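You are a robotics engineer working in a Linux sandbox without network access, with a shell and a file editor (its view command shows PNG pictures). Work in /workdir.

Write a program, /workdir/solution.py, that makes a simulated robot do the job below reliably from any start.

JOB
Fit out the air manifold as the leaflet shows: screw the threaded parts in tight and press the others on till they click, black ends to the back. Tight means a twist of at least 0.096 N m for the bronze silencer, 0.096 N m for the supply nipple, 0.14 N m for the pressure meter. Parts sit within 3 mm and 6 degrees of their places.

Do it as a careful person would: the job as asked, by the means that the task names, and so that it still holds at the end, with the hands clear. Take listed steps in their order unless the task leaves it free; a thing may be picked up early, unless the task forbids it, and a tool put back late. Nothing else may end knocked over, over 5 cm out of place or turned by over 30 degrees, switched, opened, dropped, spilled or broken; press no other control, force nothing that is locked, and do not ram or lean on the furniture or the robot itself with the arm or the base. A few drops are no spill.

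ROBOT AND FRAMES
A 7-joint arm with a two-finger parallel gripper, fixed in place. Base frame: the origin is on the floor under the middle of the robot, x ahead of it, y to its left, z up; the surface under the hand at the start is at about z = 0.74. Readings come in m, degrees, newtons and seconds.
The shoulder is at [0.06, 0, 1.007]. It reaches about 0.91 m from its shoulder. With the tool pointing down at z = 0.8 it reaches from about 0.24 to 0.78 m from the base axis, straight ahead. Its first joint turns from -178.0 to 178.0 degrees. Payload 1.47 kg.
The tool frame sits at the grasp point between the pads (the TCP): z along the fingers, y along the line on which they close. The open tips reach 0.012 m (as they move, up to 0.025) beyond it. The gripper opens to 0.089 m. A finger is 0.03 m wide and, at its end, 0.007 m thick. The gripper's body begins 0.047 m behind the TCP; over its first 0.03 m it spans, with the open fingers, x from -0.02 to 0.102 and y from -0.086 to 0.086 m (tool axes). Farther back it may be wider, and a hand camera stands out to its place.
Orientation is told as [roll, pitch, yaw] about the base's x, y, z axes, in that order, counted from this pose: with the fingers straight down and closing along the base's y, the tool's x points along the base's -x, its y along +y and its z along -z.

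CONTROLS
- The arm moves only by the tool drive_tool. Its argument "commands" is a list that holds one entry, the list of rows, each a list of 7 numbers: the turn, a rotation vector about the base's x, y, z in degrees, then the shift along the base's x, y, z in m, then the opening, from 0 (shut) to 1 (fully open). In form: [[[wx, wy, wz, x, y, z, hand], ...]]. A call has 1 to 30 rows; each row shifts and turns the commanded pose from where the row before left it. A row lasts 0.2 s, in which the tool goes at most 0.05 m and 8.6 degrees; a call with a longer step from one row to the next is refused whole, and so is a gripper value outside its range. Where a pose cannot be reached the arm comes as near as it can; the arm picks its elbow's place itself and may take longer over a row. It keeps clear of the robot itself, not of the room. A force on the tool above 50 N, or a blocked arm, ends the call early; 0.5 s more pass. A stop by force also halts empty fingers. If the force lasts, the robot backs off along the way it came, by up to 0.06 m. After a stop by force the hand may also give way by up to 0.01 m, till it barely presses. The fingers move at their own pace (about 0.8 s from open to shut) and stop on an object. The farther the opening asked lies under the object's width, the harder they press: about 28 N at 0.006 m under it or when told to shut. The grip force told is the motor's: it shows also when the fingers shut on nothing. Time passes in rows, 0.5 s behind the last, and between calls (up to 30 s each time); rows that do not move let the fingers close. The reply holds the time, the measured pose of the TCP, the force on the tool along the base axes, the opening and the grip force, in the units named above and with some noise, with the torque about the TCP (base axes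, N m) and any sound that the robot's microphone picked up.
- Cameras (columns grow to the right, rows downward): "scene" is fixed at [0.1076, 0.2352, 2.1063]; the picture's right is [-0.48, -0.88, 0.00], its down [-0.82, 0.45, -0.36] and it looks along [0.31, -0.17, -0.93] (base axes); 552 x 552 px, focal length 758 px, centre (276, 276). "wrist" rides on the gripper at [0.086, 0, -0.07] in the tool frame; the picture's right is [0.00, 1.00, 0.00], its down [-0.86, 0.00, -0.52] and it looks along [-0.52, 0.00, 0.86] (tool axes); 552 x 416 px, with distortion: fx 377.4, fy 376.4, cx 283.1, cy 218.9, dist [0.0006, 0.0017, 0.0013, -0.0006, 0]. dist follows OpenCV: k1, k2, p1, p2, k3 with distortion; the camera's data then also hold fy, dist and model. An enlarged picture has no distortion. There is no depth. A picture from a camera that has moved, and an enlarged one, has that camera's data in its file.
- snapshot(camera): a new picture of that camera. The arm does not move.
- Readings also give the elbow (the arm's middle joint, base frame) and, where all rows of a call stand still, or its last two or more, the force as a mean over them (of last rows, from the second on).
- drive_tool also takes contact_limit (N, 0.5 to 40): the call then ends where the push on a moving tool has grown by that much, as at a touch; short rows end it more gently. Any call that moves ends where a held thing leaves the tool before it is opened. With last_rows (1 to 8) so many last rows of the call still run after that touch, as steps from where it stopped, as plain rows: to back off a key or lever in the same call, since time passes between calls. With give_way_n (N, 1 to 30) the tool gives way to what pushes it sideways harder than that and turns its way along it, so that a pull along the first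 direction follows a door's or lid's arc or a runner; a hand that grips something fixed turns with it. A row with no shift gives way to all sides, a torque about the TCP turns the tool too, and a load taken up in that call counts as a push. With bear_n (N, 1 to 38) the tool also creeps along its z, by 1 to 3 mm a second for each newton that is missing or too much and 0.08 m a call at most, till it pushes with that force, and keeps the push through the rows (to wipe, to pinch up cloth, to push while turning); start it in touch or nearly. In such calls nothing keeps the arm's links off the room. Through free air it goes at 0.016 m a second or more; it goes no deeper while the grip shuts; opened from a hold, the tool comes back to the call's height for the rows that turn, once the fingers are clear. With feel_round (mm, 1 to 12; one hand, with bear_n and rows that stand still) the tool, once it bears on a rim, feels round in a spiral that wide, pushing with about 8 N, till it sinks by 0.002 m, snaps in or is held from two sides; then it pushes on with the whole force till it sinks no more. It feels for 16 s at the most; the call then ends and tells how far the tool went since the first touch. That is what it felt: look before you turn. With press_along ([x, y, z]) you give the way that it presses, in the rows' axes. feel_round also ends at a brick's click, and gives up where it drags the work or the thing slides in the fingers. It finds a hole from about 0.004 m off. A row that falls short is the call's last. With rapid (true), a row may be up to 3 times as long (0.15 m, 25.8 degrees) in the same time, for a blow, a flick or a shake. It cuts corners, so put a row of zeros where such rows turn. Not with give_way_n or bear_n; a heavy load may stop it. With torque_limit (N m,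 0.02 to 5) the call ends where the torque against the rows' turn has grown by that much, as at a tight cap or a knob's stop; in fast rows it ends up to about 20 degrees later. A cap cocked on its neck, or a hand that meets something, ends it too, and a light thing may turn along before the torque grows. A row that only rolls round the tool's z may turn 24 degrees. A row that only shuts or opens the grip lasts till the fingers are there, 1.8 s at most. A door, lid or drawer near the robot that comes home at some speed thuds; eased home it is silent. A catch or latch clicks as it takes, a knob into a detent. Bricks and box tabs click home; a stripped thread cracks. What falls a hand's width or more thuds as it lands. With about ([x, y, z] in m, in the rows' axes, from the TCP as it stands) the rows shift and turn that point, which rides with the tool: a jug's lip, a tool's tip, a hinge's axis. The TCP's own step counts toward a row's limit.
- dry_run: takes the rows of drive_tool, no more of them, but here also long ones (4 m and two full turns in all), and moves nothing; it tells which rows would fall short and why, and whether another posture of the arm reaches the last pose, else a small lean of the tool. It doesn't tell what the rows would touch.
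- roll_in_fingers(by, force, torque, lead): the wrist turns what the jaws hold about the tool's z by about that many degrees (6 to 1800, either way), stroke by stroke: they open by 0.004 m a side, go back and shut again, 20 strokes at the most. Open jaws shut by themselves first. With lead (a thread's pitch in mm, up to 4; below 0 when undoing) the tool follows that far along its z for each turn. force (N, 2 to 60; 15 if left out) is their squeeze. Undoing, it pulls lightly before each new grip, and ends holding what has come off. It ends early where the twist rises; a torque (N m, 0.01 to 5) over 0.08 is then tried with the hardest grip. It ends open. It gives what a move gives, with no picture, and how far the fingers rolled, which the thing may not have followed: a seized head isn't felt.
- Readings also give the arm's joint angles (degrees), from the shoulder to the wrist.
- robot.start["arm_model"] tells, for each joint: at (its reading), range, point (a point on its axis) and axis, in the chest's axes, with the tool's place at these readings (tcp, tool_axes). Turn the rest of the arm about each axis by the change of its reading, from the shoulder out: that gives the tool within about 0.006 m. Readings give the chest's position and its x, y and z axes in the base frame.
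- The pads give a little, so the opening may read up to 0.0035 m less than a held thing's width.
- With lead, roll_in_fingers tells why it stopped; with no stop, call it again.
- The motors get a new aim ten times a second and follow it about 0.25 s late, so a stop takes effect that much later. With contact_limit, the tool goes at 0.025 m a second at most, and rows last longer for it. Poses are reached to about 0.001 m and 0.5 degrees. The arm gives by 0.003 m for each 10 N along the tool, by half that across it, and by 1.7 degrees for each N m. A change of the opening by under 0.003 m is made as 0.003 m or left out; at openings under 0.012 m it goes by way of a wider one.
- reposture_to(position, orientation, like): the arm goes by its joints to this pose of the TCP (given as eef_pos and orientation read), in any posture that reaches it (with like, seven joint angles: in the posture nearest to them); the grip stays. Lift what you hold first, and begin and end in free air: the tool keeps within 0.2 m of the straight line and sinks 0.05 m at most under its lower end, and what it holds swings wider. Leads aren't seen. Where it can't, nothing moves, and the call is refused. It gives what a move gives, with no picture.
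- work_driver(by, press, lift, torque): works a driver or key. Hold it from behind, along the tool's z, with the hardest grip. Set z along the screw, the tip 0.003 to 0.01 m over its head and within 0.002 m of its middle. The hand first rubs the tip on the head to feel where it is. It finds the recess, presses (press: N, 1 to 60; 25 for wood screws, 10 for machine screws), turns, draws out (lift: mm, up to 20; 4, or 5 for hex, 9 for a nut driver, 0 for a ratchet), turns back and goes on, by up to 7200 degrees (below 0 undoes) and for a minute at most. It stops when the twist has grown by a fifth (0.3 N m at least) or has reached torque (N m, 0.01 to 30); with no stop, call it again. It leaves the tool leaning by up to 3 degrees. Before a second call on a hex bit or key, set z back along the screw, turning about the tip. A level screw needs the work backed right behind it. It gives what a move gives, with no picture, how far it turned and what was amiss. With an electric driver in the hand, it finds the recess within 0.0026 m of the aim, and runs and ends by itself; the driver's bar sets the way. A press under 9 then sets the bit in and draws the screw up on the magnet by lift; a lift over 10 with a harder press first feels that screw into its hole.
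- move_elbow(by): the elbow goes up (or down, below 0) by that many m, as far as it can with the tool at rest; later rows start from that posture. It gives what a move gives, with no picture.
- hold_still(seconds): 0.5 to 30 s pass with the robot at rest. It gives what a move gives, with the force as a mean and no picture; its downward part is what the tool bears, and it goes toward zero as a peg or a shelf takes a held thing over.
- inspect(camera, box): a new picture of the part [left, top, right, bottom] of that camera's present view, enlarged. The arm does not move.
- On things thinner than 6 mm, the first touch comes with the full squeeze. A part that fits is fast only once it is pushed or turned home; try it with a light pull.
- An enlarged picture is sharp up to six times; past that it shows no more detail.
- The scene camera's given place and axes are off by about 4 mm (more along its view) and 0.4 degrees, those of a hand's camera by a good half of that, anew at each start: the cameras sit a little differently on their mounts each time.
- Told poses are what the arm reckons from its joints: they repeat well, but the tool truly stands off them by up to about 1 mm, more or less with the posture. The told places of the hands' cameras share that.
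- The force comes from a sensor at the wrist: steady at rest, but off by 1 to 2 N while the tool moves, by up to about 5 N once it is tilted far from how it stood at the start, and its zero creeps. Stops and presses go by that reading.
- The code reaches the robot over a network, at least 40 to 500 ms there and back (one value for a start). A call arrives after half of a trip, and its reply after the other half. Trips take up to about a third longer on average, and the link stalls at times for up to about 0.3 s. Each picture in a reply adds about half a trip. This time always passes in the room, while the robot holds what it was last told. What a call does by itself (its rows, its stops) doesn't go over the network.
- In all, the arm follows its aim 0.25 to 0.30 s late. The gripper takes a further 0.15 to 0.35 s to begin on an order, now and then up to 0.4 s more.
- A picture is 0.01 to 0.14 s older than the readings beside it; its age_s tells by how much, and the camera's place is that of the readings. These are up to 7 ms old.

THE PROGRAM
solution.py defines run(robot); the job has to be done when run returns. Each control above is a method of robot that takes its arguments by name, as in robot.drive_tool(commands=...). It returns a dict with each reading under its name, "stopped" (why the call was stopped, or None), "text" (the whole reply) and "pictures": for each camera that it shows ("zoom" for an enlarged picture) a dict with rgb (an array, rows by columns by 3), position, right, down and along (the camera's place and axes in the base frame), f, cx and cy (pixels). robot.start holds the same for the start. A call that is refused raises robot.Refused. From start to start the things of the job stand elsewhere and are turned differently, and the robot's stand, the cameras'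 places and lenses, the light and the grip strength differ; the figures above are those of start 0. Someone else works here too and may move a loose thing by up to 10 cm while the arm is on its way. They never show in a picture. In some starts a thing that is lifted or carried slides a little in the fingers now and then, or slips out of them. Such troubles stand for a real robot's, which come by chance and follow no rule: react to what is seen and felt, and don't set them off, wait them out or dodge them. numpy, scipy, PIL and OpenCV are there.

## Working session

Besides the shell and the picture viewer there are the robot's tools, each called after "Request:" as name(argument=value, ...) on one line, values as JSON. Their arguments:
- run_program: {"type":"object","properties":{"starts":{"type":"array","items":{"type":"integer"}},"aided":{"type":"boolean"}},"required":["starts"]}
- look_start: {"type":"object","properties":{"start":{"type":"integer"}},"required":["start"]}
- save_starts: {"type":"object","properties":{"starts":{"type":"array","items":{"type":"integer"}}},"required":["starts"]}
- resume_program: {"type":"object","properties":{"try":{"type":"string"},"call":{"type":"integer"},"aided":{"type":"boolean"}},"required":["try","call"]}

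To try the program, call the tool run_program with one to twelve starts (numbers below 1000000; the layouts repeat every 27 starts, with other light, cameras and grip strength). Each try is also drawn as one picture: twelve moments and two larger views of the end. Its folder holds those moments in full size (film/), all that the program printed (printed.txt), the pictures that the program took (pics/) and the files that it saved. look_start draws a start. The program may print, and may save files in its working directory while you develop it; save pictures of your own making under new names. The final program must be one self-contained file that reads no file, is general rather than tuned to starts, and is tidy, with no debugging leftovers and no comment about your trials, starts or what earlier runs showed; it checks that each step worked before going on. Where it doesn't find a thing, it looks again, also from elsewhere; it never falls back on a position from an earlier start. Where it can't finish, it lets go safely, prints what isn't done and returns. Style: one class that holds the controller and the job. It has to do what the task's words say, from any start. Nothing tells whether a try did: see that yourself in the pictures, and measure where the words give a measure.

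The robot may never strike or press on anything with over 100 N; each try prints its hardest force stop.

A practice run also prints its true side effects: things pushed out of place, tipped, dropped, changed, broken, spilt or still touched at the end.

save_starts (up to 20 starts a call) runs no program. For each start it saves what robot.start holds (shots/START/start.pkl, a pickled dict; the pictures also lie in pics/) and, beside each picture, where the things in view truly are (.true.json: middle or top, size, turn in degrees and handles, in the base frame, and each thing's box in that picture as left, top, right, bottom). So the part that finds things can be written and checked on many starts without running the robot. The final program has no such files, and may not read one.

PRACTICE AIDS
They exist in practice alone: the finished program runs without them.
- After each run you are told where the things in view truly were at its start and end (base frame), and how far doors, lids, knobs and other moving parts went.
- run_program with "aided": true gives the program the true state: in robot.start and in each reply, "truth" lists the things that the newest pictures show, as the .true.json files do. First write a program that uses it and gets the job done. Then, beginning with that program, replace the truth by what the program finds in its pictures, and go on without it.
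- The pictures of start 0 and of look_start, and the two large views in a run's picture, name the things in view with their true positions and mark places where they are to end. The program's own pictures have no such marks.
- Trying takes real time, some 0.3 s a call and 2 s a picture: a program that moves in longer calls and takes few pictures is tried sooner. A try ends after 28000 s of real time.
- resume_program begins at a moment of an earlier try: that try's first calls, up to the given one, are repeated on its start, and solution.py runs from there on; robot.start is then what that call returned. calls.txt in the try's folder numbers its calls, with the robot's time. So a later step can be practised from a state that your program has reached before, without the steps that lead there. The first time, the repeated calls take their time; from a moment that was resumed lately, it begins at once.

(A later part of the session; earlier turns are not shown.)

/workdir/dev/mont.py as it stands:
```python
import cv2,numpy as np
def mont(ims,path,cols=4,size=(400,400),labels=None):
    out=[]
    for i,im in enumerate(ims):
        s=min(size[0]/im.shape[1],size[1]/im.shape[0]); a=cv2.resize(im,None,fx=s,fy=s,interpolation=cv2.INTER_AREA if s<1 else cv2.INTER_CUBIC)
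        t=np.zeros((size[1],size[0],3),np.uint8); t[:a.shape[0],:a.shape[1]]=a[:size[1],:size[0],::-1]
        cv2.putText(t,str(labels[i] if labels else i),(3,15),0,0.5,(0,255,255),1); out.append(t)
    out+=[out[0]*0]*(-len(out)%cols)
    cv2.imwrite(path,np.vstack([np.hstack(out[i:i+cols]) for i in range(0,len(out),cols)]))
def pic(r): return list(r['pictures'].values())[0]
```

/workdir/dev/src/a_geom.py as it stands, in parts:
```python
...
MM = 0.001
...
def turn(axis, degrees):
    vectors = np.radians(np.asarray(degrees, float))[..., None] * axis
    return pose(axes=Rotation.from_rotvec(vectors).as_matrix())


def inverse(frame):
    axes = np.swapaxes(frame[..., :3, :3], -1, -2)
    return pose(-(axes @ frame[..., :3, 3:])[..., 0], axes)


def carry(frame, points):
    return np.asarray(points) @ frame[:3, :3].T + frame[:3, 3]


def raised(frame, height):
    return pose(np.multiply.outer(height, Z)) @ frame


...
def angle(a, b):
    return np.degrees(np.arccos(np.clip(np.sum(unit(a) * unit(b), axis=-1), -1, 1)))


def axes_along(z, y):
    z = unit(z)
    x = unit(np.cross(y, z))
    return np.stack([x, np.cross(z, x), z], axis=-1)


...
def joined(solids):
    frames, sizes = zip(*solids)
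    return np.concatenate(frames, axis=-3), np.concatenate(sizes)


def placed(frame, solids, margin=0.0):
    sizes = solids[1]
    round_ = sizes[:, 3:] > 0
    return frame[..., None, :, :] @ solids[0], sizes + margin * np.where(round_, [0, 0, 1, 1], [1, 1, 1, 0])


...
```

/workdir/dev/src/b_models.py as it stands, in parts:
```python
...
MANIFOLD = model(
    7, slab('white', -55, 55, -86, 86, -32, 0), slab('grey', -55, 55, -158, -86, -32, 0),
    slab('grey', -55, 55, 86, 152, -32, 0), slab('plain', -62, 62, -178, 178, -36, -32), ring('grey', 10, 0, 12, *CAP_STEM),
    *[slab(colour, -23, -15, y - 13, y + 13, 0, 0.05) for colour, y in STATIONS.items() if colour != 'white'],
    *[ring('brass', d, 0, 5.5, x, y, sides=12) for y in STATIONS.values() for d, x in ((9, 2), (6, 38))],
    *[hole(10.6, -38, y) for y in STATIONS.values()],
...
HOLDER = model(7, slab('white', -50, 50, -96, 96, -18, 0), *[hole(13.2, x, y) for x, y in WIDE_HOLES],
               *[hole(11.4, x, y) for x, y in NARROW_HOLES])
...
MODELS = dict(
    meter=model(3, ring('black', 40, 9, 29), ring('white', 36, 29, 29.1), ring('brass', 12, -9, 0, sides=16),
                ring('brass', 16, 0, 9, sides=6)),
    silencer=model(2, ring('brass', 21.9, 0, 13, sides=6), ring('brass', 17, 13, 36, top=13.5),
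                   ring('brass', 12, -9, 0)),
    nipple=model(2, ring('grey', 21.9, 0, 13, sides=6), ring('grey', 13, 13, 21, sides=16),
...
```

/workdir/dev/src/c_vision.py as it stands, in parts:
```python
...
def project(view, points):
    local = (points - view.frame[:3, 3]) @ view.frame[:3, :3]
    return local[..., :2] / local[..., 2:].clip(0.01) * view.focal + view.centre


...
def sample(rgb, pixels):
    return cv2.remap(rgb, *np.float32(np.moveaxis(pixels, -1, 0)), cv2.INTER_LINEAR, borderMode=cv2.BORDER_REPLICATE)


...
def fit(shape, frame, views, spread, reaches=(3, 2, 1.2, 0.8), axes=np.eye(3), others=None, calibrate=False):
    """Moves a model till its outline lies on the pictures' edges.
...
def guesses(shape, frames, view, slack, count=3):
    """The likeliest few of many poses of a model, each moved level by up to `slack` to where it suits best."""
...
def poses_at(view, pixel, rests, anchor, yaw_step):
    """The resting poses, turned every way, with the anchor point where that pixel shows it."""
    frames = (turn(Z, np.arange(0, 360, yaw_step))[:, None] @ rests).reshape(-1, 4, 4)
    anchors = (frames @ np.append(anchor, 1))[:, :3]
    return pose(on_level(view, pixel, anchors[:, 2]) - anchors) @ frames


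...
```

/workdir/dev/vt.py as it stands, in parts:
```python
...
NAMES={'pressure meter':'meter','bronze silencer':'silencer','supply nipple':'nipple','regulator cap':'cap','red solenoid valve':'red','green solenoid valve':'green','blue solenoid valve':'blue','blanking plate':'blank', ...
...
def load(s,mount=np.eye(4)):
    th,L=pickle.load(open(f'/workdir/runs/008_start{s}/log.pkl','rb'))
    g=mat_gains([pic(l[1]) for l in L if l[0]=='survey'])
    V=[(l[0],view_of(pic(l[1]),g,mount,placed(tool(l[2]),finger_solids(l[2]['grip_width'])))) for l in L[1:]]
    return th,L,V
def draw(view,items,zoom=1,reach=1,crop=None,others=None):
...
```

View /workdir/tmp/a.png

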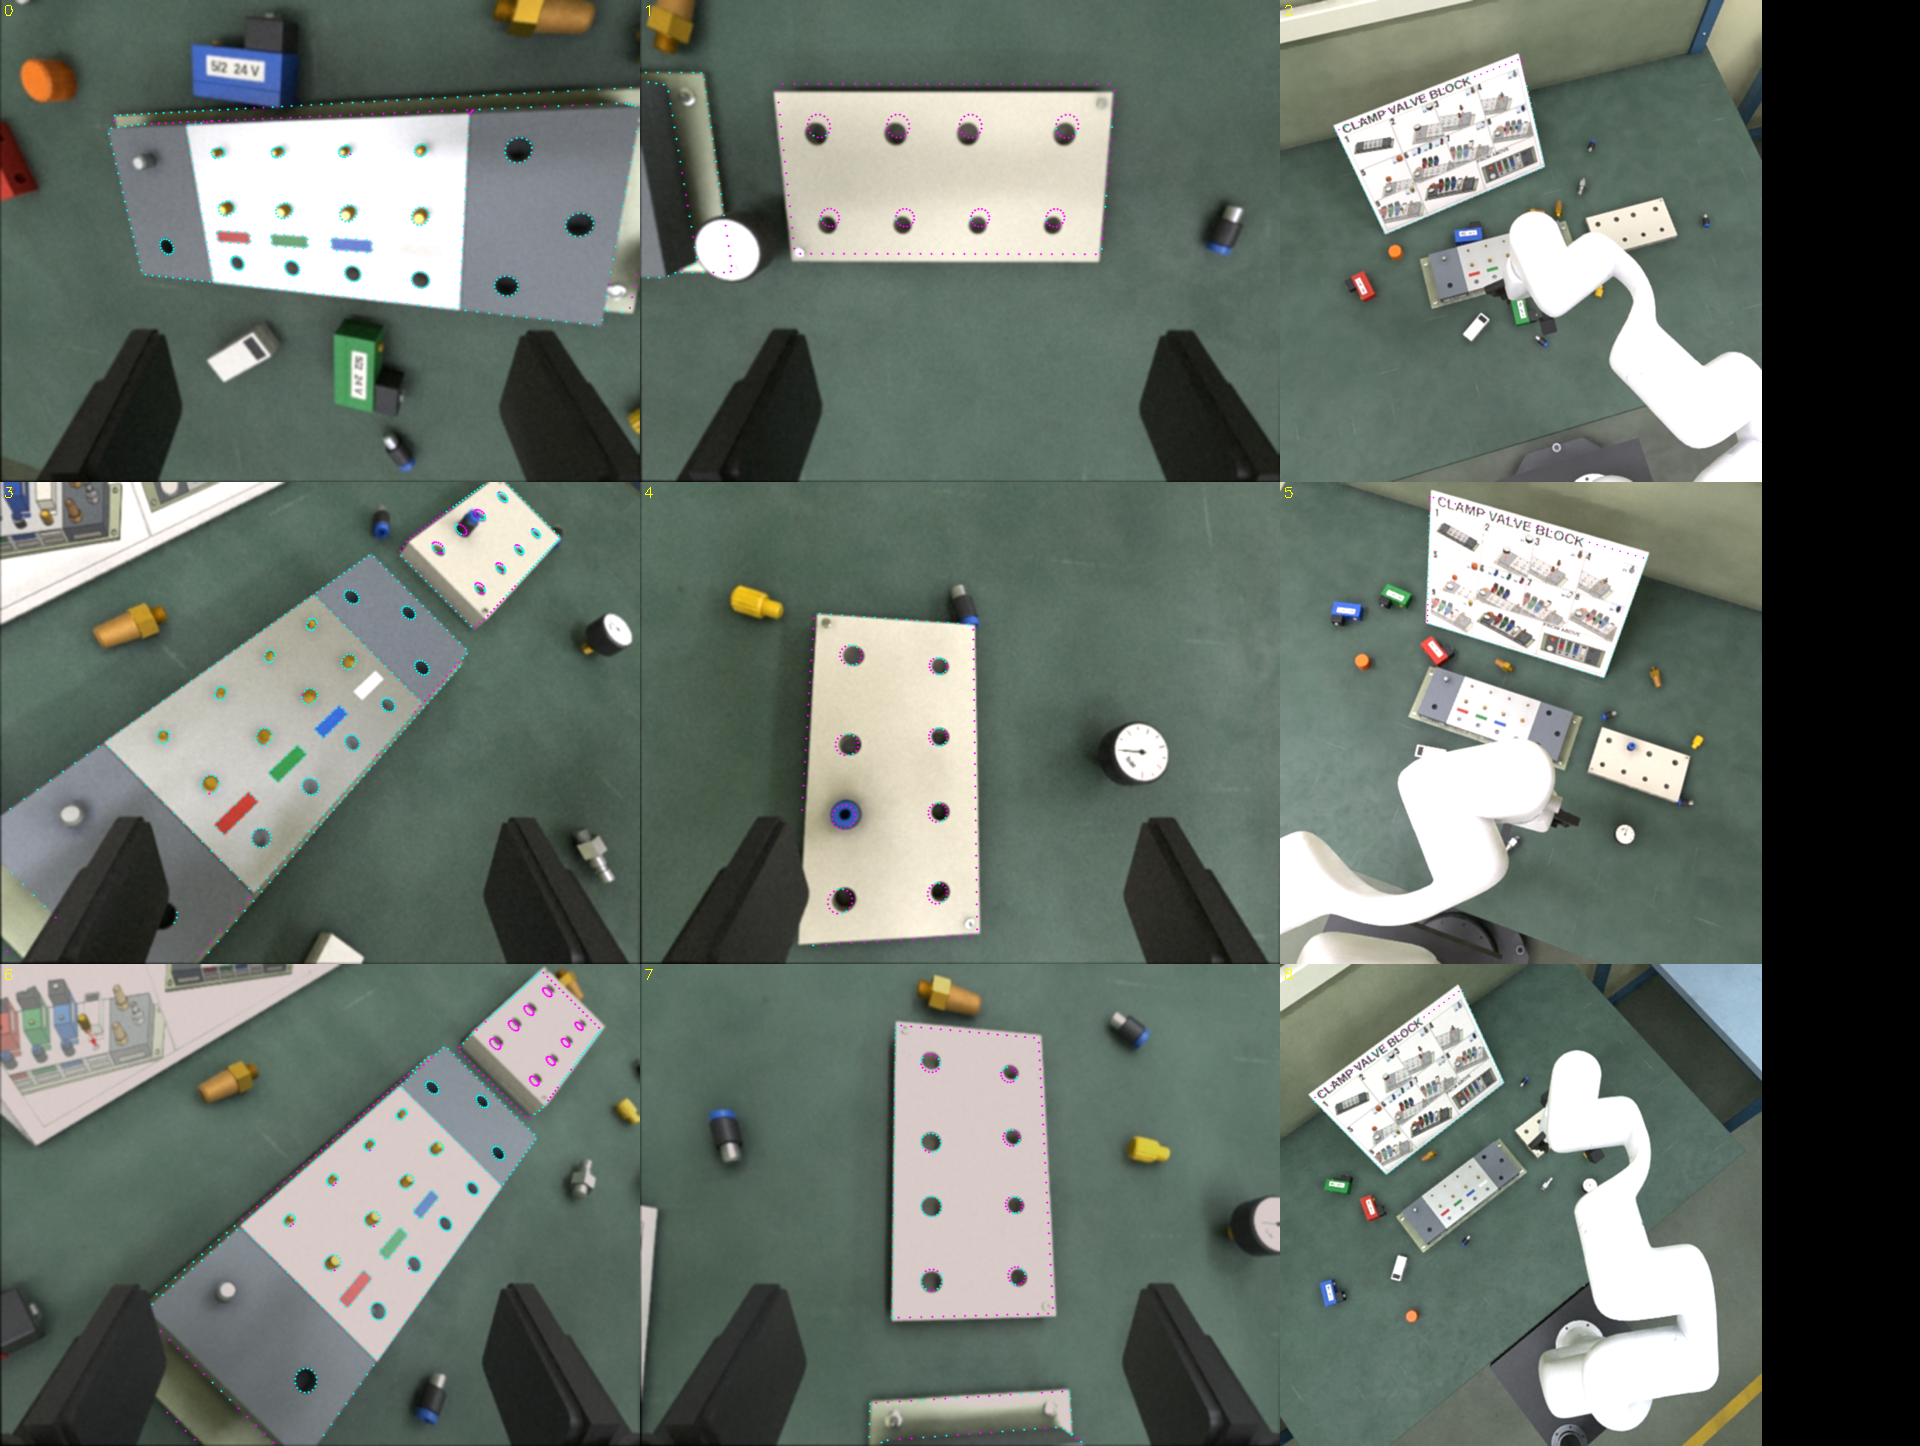

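```bash
cd /workdir/dev/src; cat >> b_models.py <<'E'


def kind(name, colour, radius, anchor, rests, **more):
    """A kind of part. `colour` is the patch to look out for, with its radius and its height on the part;
    `rests` are the roll and pitch of the ways in which it can lie."""
    shape = MODELS[name]
    rests = np.array([turn(Y, pitch) @ turn(X, roll) if name in BLOCKS else turn(Y, pitch) @ turn(Z, roll)
                      for roll, pitch in rests])
    rests = raised(rests, -(rests[:, 2, :3] @ shape.corners.T).min(axis=1))
    return Record(name=name, shape=shape, colour=colour, radius=radius * MM, anchor=anchor * MM * Z, rests=rests, **more)


BLOCKS = ('red', 'green', 'blue', 'blank')
FACES = [(0, 0), (90, 0), (-90, 0), (180, 0), (0, 90), (0, -90)]
KINDS = {part.name: part for part in (
    kind('meter', 'grey', 13, 19, [(0, 0), (30, 53), (30, 90), (0, 180)]),
    kind('silencer', 'brass', 6, 13, [(30, 97), (0, 180)]),
    kind('nipple', 'grey', 5, 9, [(30, 90), (30, 101), (0, 180)]),
    kind('cap', 'orange', 9, 12, [(0, 0), (0, 90), (0, 180)]),
    *[kind(colour, colour, 9, 16, FACES + [(180, 25)]) for colour in ('red', 'green', 'blue')],
    kind('blank', 'white', 8, 9, FACES),
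    kind('fitting', 'blue', 2.5, 18, [(0, 90), (0, 180)]),
    kind('stopper', 'yellow', 5, 7, [(0, 90), (0, 180)]))}
E
cat >> c_vision.py <<'E'


RESTING = (4, 4, 0.7, 1, 1, 6)


def match_part(kind, view, pixel, level, others=None):
    """The best few fits of a part that lies about where the pixel shows that level."""
    frames = poses_at(view, pixel, raised(kind.rests, level), kind.anchor, 7.5)
    return [fit(kind.shape, frame, [view], RESTING, (3, 1.5, 1), others=others)
            for frame in guesses(kind.shape, frames, view, 0.2 * kind.shape.size)]
E
cd ..; cat > v6.py <<'E'
from vt import *
F=pickle.load(open('fix.pkl','rb')); out=[]; F2={}
for s in S:
    m,h,l,mount=F[s]
    th,L,V=load(s,mount); t0=time.time()
    sv=[v for t,v in V if t in('survey','fixture')]
    h=fit(HOLDER,h,sv,(5,5,9,.2,.2,1),(6,3,2,1.2,.8)); F2[s]=(m,h.frame,l,mount)
    print(s,(inverse(m)@h.frame)[:3,3].round(4),round(h.share,2)); h=h.frame
    others=joined([placed(m,(MANIFOLD.solids[0][:4],MANIFOLD.solids[1][:4])),placed(h,(HOLDER.solids[0][:1],HOLDER.solids[1][:1]))])
    for i,t in enumerate(th):
        k=KINDS[NAMES[t['name']]]; vs=[v for g,v in V if g==('near',i)]
        if len(vs)<2: continue
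        c=[f for v in vs for f in match_part(k,v,project(v,np.array(t['centre'])),0.74,others)]
        c=[fit(k.shape,f.frame,vs,(3,3,3,8,8,5),(3,1.5,1,.6,.6),others=others) for f in sorted(c,key=lambda f:-f.gain)[:3]]
        b=max(c,key=lambda f:f.gain)
        out.append((s,i,k.name,b.frame,b.share,(carry(b.frame,k.shape.middle)-t['centre'])*1e3,angle(b.frame[:3,2],Z),t['tilt']))
    print('   ',round(time.time()-t0,1))
pickle.dump(out,open('near.pkl','wb')); pickle.dump(F2,open('fix.pkl','wb'))
for n in KINDS:
    o=[x for x in out if x[2]==n]; e=np.array([x[5] for x in o])
    print(n,len(o),'share',np.percentile([x[4] for x in o],[0,10,50]).round(2),'err med',np.median(e,0).round(1),'sd',e.std(0).round(1),[(x[0],x[1],round(x[4],2),x[5].round().tolist(),round(x[6]),x[7]) for x in o if abs(x[6]-x[7])>4 or np.abs(x[5]).max()>2])
E
python v6.py 2>&1 | sed 's/np.float64//g' | cut -c1-700
```

```text
1 [ 2.000e-04 -3.225e-01 -1.850e-02] 0.94
    1.6
3 [ 0.0006 -0.3222 -0.0184] 0.9
    1.6
5 [-1.000e-04 -3.226e-01 -1.890e-02] 0.86
    1.6
8 [-2.000e-04 -3.226e-01 -1.830e-02] 0.92
    1.6
9 [-0.     -0.3224 -0.0184] 0.92
    1.6
10 [-1.000e-04 -3.228e-01 -1.790e-02] 0.91
    1.5
11 [ 2.000e-04 -3.226e-01 -1.840e-02] 0.94
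    1.6
14 [ 2.000e-04 -3.224e-01 -1.780e-02] 0.91
    1.7
17 [-0.     -0.3226 -0.0188] 0.99
    1.5
23 [ 1.00e-04 -3.22e-01 -1.92e-02] 0.85
    1.6
24 [ 1.000e-04 -3.225e-01 -1.800e-02] 0.95
    1.6
26 [ 2.000e-04 -3.224e-01 -1.840e-02] 0.87
    1.7
meter 10 share [0.47 0.5  0.68] err med [ 1.2 -0.4  0.7] sd [1.2 1.2 0.9] []
silencer 21 share [0.54 0.57 0.69] err med [ 1.4 -0.7  0. ] sd [1.1 0.8 1.1] [(8, 9, (0.71), [2.0, 1.0, -2.0], 93, 97), (9, 8, (0.57), [2.0, -0.0, -3.0], 98, 77), (9, 9, (0.87), [2.0, -1.0, 0.0], 103, 97), (10, 8, (0.57), [-1.0, 1.0, -1.0], 104, 97), (11, 9, (0.86), [2.0, 0.0, 1.0], 106, 97), (14, 9, (0.78), [1.0, -1.0, -0.0], 103, 97), (17, 8, (0.54), [1.0, -1.0, -1.0], 103, 97), (23, 9, (0.73), [-0.0, -2.0, 1.0], 95, 97)]
nipple 9 share [0.2  0.21 0.25] err med [ 0.4 -1.3  2. ] sd [2.7 4.7 6.5] [(9, 10, (0.21), [-2.0, -1.0, 14.0], 175, 90), (10, 10, (0.2), [2.0, -8.0, 12.0], 176, 90), (11, 10, (0.33), [5.0, -11.0, -1.0], 99, 89), (14, 10, (0.25), [2.0, -3.0, 12.0], 178, 90), (17, 10, (0.21), [-5.0, 7.0, 14.0], 178, 90), (23, 10, (0.21), [1.0, -2.0, 2.0], 101, 90), (24, 10, (0.37), [0.0, -1.0, -1.0], 101, 90), (26, 10, (0.26), [-0.0, 1.0, 0.0], 100, 90)]
cap 12 share [0.64 0.75 0.84] err med [ 1.  -0.5 -2.2] sd [0.9 1.2 0.7] [(1, 12, (0.87), [1.0, -1.0, -2.0], 1, 0), (3, 12, (0.76), [1.0, -2.0, -2.0], 3, 0), (5, 12, (0.86), [-0.0, 1.0, -3.0], 2, 0), (8, 12, (0.64), [1.0, -1.0, -1.0], 177, 0), (9, 12, (0.75), [2.0, 1.0, -2.0], 179, 0), (10, 12, (0.88), [-1.0, 2.0, -3.0], 1, 0), (11, 12, (0.81), [2.0, 0.0, -1.0], 178, 0), (14, 12, (0.86), [1.0, -0.0, -2.0], 2, 0), (17, 12, (0.86), [1.0, -1.0, -2.0], 179, 0), (26, 12, (0.86), [1.0, 1.0, -2.0], 179, 0)]
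red 12 share [0.4  0.41 0.49] err med [ 1.5 -0.2  0.4] sd [1.9 2.  0.4] [(1, 0, (0.49), [1.0, -4.0, 0.0], 90, 90), (3, 0, (0.49), [-2.0, -1.0, -0.0], 89, 90), (8, 0, (0.45), [-0.0, -0.0, 1.0], 80, 90), (9, 0, (0.49), [2.0, 3.0, -0.0], 89, 90), (10, 0, (0.4), [-2.0, 3.0, 0.0], 80, 90), (11, 0, (0.5), [4.0, 0.0, 0.0], 91, 90), (14, 0, (0.51), [3.0, -1.0, -0.0], 90, 90), (17, 0, (0.45), [2.0, 3.0, 0.0], 90, 90), (24, 0, (0.41), [4.0, -2.0, -0.0], 89, 90)]
green 10 share [0.4  0.43 0.48] err med [ 1.7 -0.6  0.6] sd [1.9 1.5 1. ] [(1, 1, (0.48), [0.0, -0.0, 1.0], 83, 90), (5, 1, (0.51), [2.0, -1.0, 1.0], 87, 90), (8, 1, (0.62), [3.0, -2.0, -1.0], 83, 90), (9, 1, (0.43), [3.0, -2.0, 1.0], 88, 90), (11, 1, (0.47), [4.0, 0.0, 0.0], 91, 90), (14, 1, (0.49), [1.0, -3.0, 1.0], 89, 90), (24, 1, (0.4), [1.0, -3.0, -0.0], 92, 90), (26, 1, (0.54), [3.0, 2.0, 2.0], 82, 90)]
blue 12 share [0.37 0.44 0.47] err med [1.2 1.1 0.2] sd [1.9 2.8 0.6] [(1, 2, (0.55), [-2.0, -1.0, 0.0], 90, 90), (3, 2, (0.44), [-2.0, -4.0, -1.0], 88, 90), (5, 2, (0.5), [0.0, 4.0, 1.0], 90, 90), (8, 2, (0.37), [4.0, -1.0, -1.0], 87, 90), (9, 2, (0.51), [2.0, -3.0, -0.0], 87, 90), (10, 2, (0.49), [0.0, 4.0, 0.0], 93, 90), (11, 2, (0.48), [1.0, 3.0, 0.0], 90, 90), (14, 2, (0.44), [2.0, 2.0, 0.0], 85, 90), (17, 2, (0.46), [3.0, 2.0, 1.0], 87, 90), (23, 2, (0.45), [1.0, -4.0, 1.0], 87, 90), (24, 2, (0.5), [4.0, 1.0, 1.0], 89, 90), (26, 2, (0.46), [1.0, 4.0, -0.0], 91, 90)]
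blank 11 share [0.61 0.66 0.71] err med [ 0.9 -0.6 -0.5] sd [0.8 1.3 0.7] [(1, 3, (0.77), [-0.0, -1.0, -0.0], 179, 0), (3, 3, (0.89), [1.0, -1.0, -1.0], 180, 0), (5, 3, (0.78), [-0.0, 2.0, -1.0], 178, 0), (8, 3, (0.74), [1.0, -1.0, -0.0], 179, 0), (9, 3, (0.61), [1.0, -1.0, -1.0], 94, 0), (10, 3, (0.69), [-1.0, 2.0, -1.0], 180, 0), (14, 3, (0.79), [1.0, -1.0, -0.0], 179, 0), (17, 3, (0.66), [0.0, -0.0, -1.0], 176, 0), (23, 3, (0.7), [-0.0, -2.0, 1.0], 179, 0), (24, 3, (0.71), [1.0, -0.0, 1.0], 179, 0), (26, 3, (0.68), [1.0, 1.0, 1.0], 177, 0)]
fitting 35 share [0.   0.16 0.25] err med [1.7 0.2 0.9] sd [2.5 2.1 5.1] [(1, 4, (0.6), [0.0, -3.0, -0.0], 92, 90), (1, 5, (0.25), [3.0, 1.0, 9.0], 174, 90), (3, 5, (0.31), [5.0, 1.0, 0.0], 87, 90), (3, 6, (0.13), [2.0, 1.0, 8.0], 177, 90), (5, 5, (0.2), [2.0, -0.0, 7.0], 177, 90), (5, 6, (0.21), [4.0, 2.0, 9.0], 176, 90), (8, 4, (0.34), [-1.0, 4.0, 5.0], 176, 90), (8, 5, (0.52), [2.0, 0.0, -0.0], 90, 90), (8, 6, 0.0, [3.0, 0.0, -15.0], 90, 0), (9, 5, (0.15), [5.0, -3.0, 7.0], 177, 90), (9, 6, (0.25), [7.0, -4.0, 8.0], 177, 90), (10, 4, (0.41), [2.0, -1.0, -2.0], 86, 90), (10, 6, (0.16), [7.0, 1.0, 8.0], 175, 90), (11, 4, (0.17), [3.0, 3.0, 7.0], 176, 90), (11, 5, (0.31), [7.0, -3.0, 1.0], 9
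stopper 12 share [0.59 0.6  0.75] err med [ 1.  -0.8  0.3] sd [1.5 1.2 1.4] [(8, 7, (0.59), [5.0, -2.0, 5.0], 171, 90), (11, 7, (0.71), [1.0, 1.0, 2.0], 90, 90), (14, 7, (0.79), [2.0, -1.0, 1.0], 86, 90)]
```

```bash
cd /workdir/dev; cat > v7.py <<'E'
from vt import *
F=pickle.load(open('fix.pkl','rb')); out=pickle.load(open('near.pkl','rb')); ims=[];lab=[]
for s in eval(sys.argv[1]):
    th,L,V=load(s,F[s][3]); done=set()
    for o in out:
        if o[0]==s and o[2] not in done and (len(sys.argv)<3 or o[2] in sys.argv[2]):
            done.add(o[2])
            for v in [v for g,v in V if g==('near',o[1])]: ims.append(draw(v,[(MODELS[o[2]],o[3])],2,.6,1.3)); lab.append(f'{s} {o[1]} {o[4]:.2f}')
mont(ims,'/workdir/tmp/a.png',6,(320,320),lab)
E
python v7.py "[9]"
```

```text
(no output)
```

View /workdir/tmp/a.png

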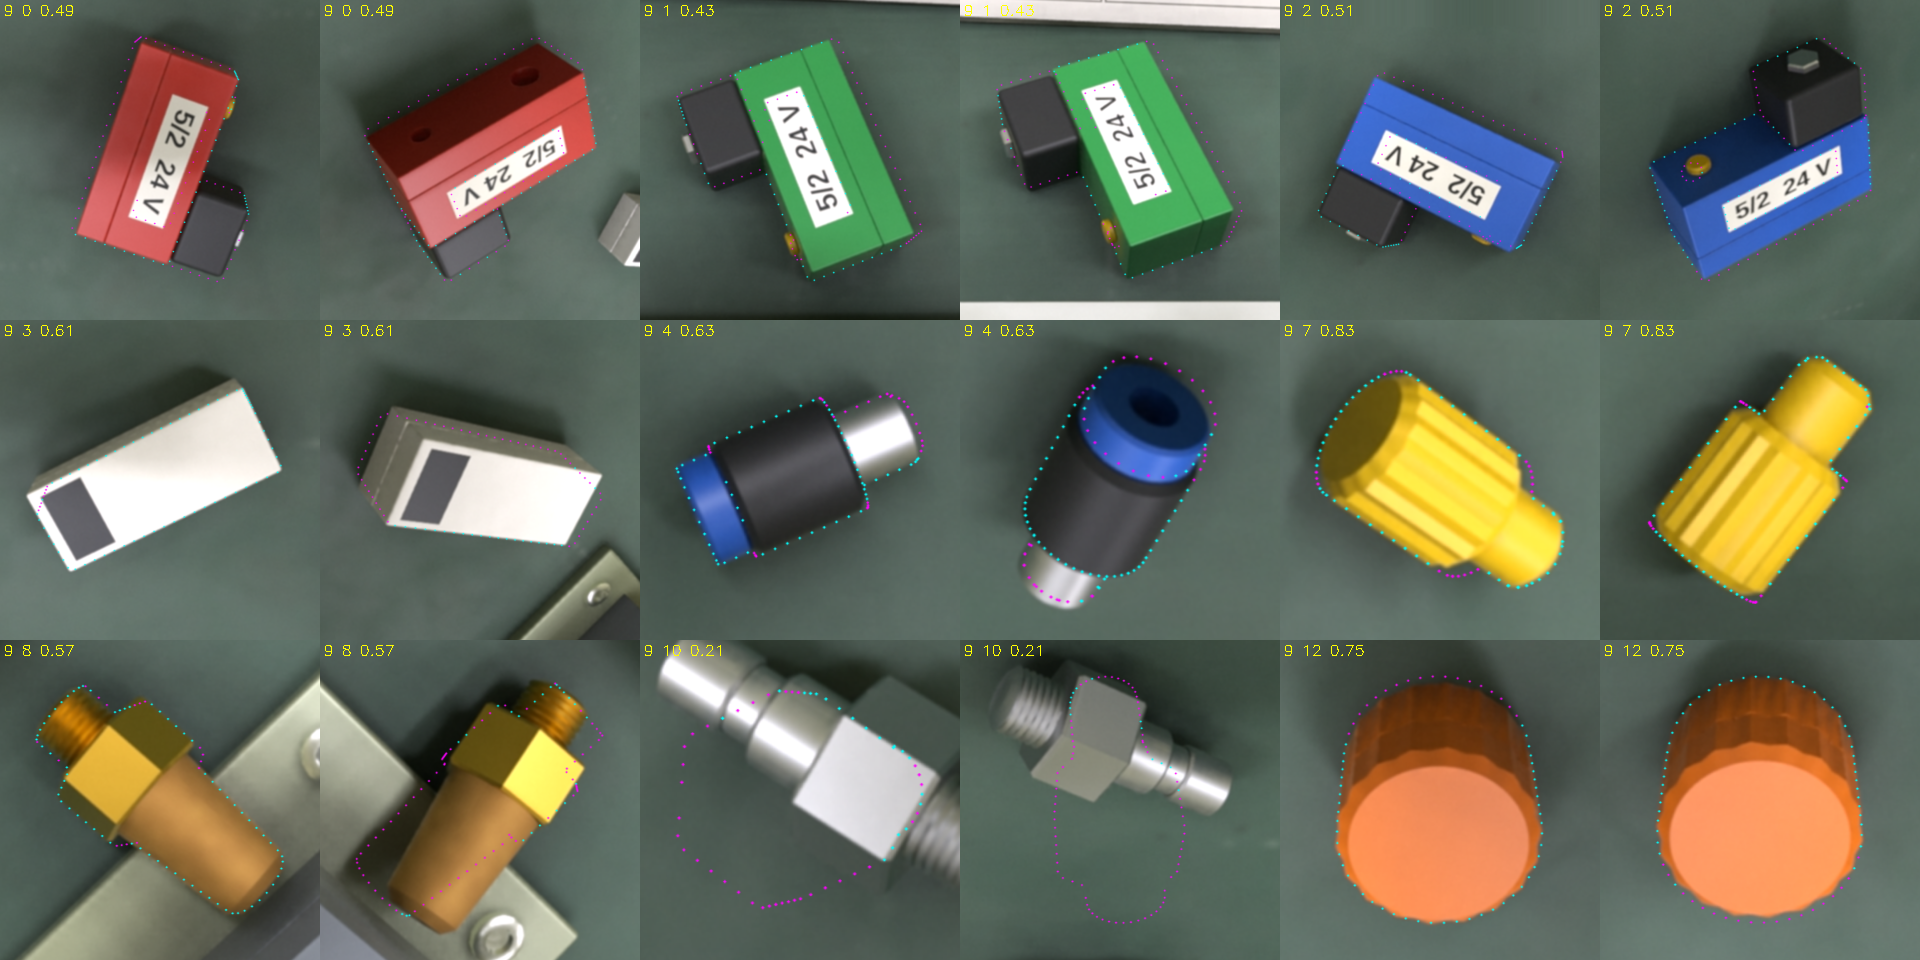

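```bash
cd /workdir/dev; python v7.py "[1,3,11,23,24,26]" "meter nipple"; cd /workdir; python - <<'E'
import sys;sys.path.insert(0,'dev')
import pickle
from mont import *
L=pickle.load(open('runs/007_start0/log.pkl','rb'))
L5=pickle.load(open('runs/005_start0/log.pkl','rb'))
mont([pic(l[1])['rgb'] for l in L]+[pic(l[1])['rgb'] for l in L5[-7:]],'tmp/b.png',6,(300,230),[f'{i} {l[0]}' for i,l in enumerate(L)]+['']*7)
E
```

```text
(no output)
```

View /workdir/tmp/a.png

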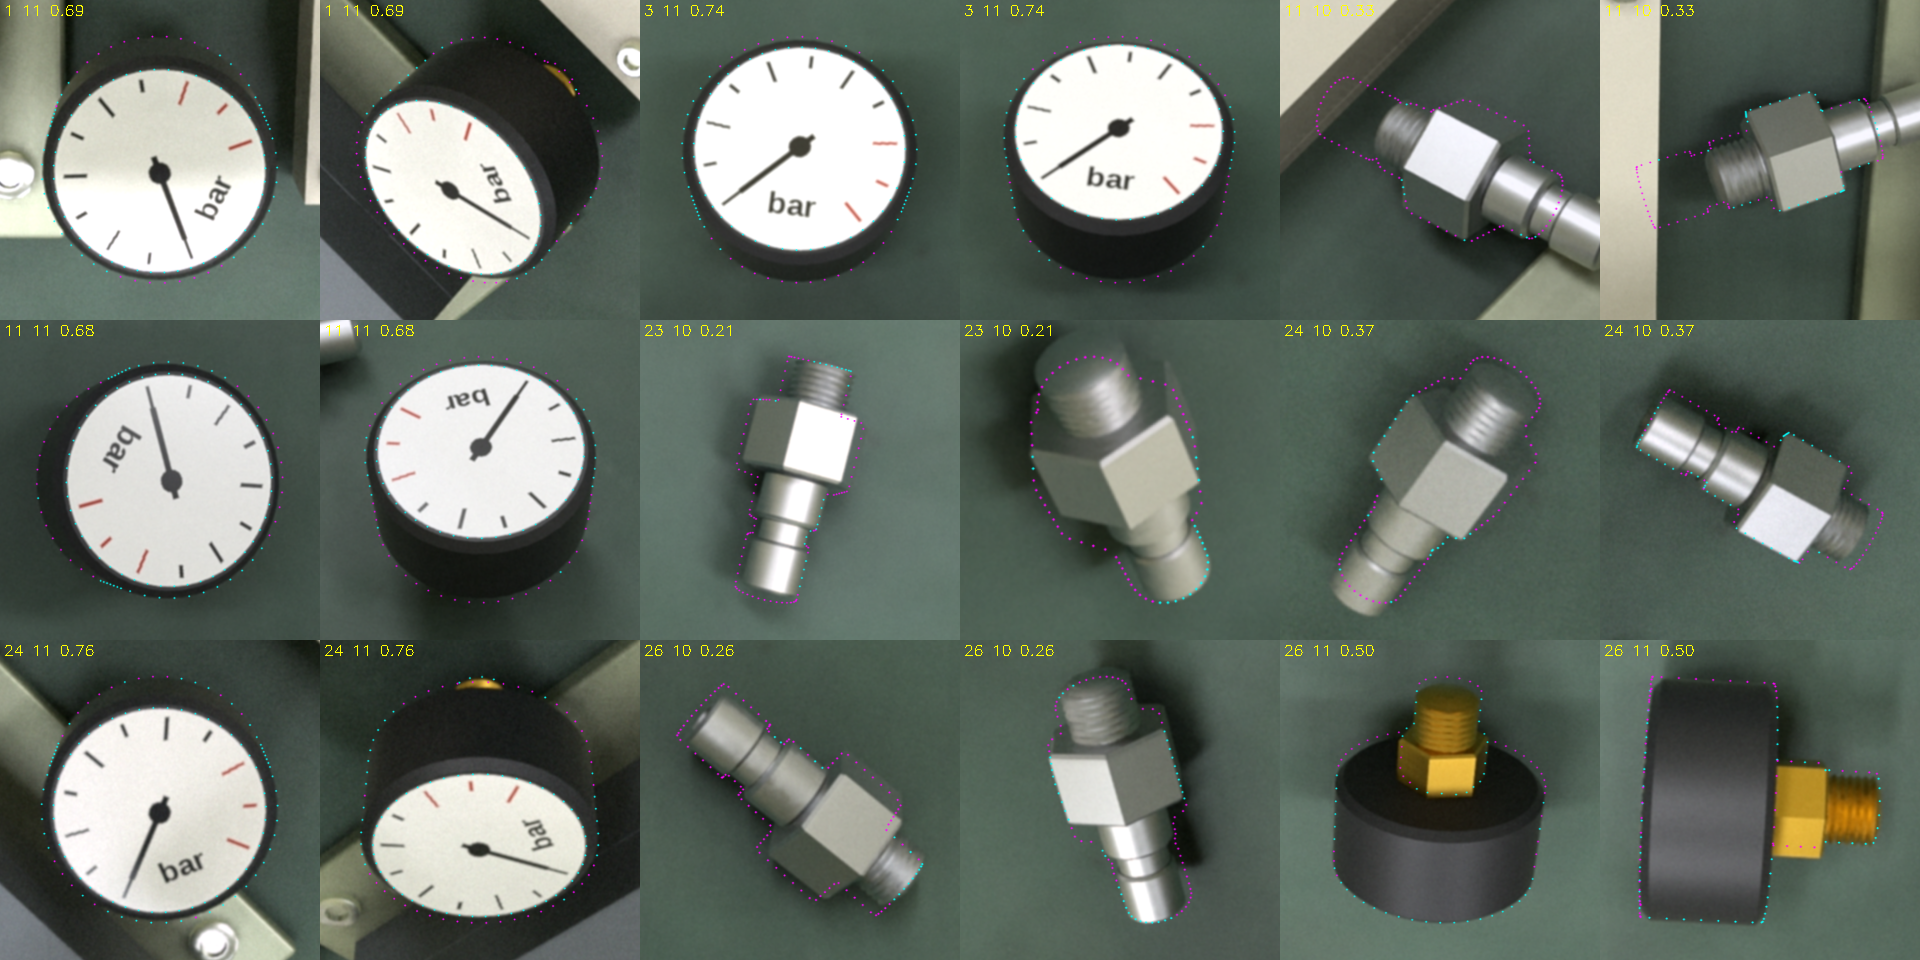

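View /workdir/tmp/b.png

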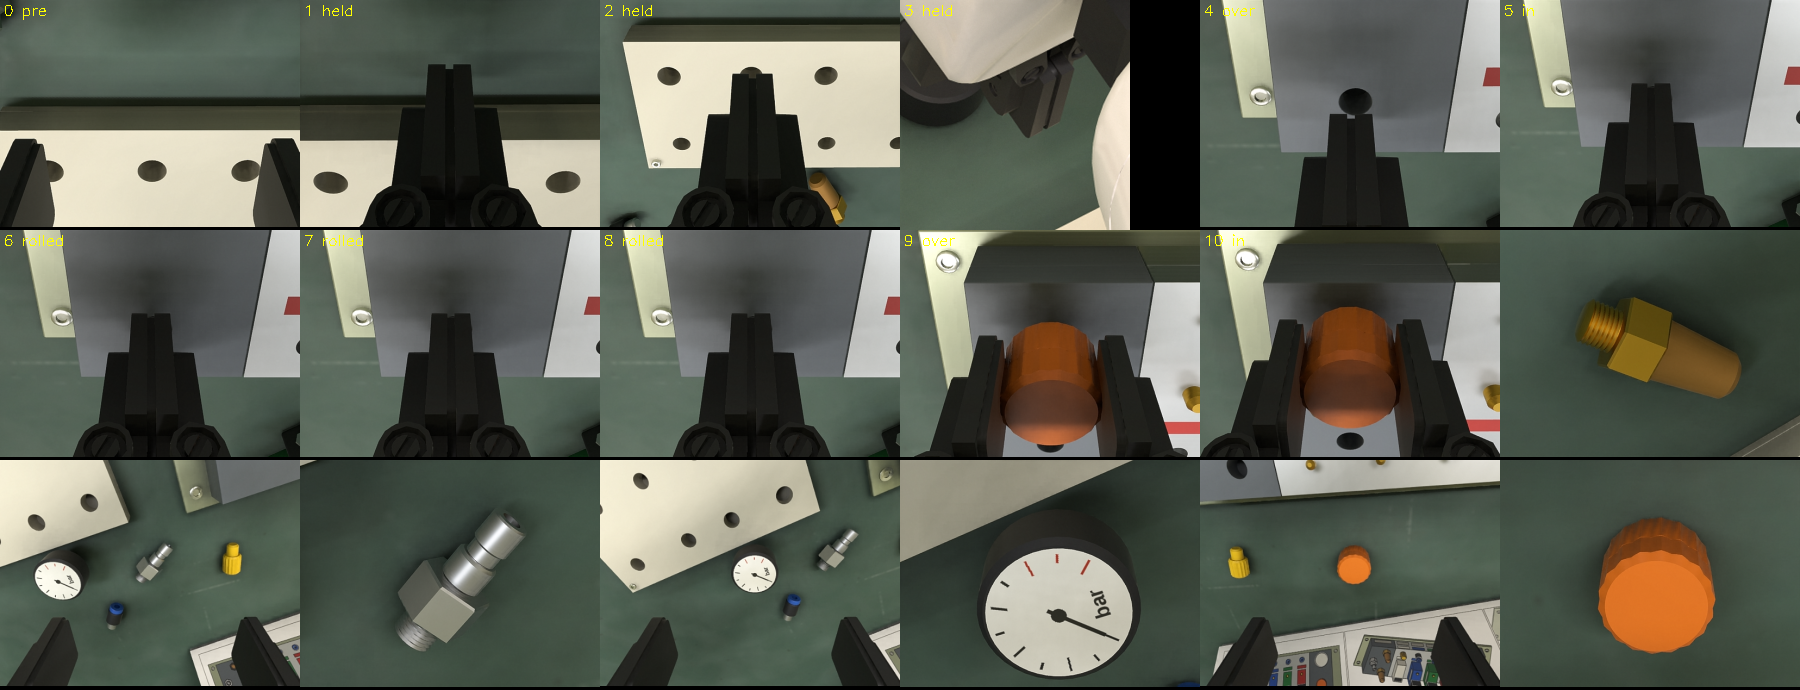

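```bash
cd /workdir/dev; python - <<'E'
from vt import *
th,L,V=load(9)
print({t['name']:(t['size'],t['centre'][2],t['tilt']) for t in th})
F=pickle.load(open('fix.pkl','rb'))
# rectified top views at the axis' height
import geo
ims=[]
for s,n in ((24,'nipple'),(26,'nipple'),(26,'meter'),(24,'silencer'),(9,'fitting'),(9,'stopper')):
    th,L,V=load(s,F[s][3]); i=[j for j,t in enumerate(th) if NAMES[t['name']]==n][0]; c=np.array(th[i]['centre'])
    v=min([v for g,v in V if g==('near',i)],key=lambda v:angle(c-v.frame[:3,3],-Z))
    ax=axes_along(c-v.frame[:3,3],v.frame[:3,1])
    g=np.mgrid[-300:300,-300:300]*1e-4
    P=c+g[1][...,None]*ax[:,0]+g[0][...,None]*ax[:,1]
    im=(sample(v.rgb,project(v,P))*1.5).clip(0,255).astype(np.uint8)
    im[::50,::5]=255; im[::5,::50]=255
    ims.append(im); print(s,n,angle(c-v.frame[:3,3],-Z))
mont(ims,'/workdir/tmp/a.png',3,(600,600))
E
```

```text
{'red solenoid valve': ([0.024, 0.062, 0.05], 0.752, 90), 'green solenoid valve': ([0.024, 0.062, 0.05], 0.752, 90), 'blue solenoid valve': ([0.024, 0.062, 0.05], 0.752, 90), 'blanking plate': ([0.024, 0.062, 0.018], 0.749, 0), 'hose fitting': ([0.016, 0.016, 0.031], 0.748, 90), 'port stopper': ([0.016, 0.016, 0.028], 0.748, 90), 'bronze silencer': ([0.019, 0.022, 0.045], 0.749, 97), 'supply nipple': ([0.019, 0.022, 0.044], 0.75, 90), 'pressure meter': ([0.04, 0.04, 0.038], 0.759, 0), 'regulator cap': ([0.03, 0.03, 0.024], 0.752, 0)}
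24 nipple 29.453019954538927
26 nipple 15.017525470107277
26 meter 29.837704722056902
24 silencer 14.773575101081576
9 fitting 15.480150972421066
9 stopper 30.028268954153088
```

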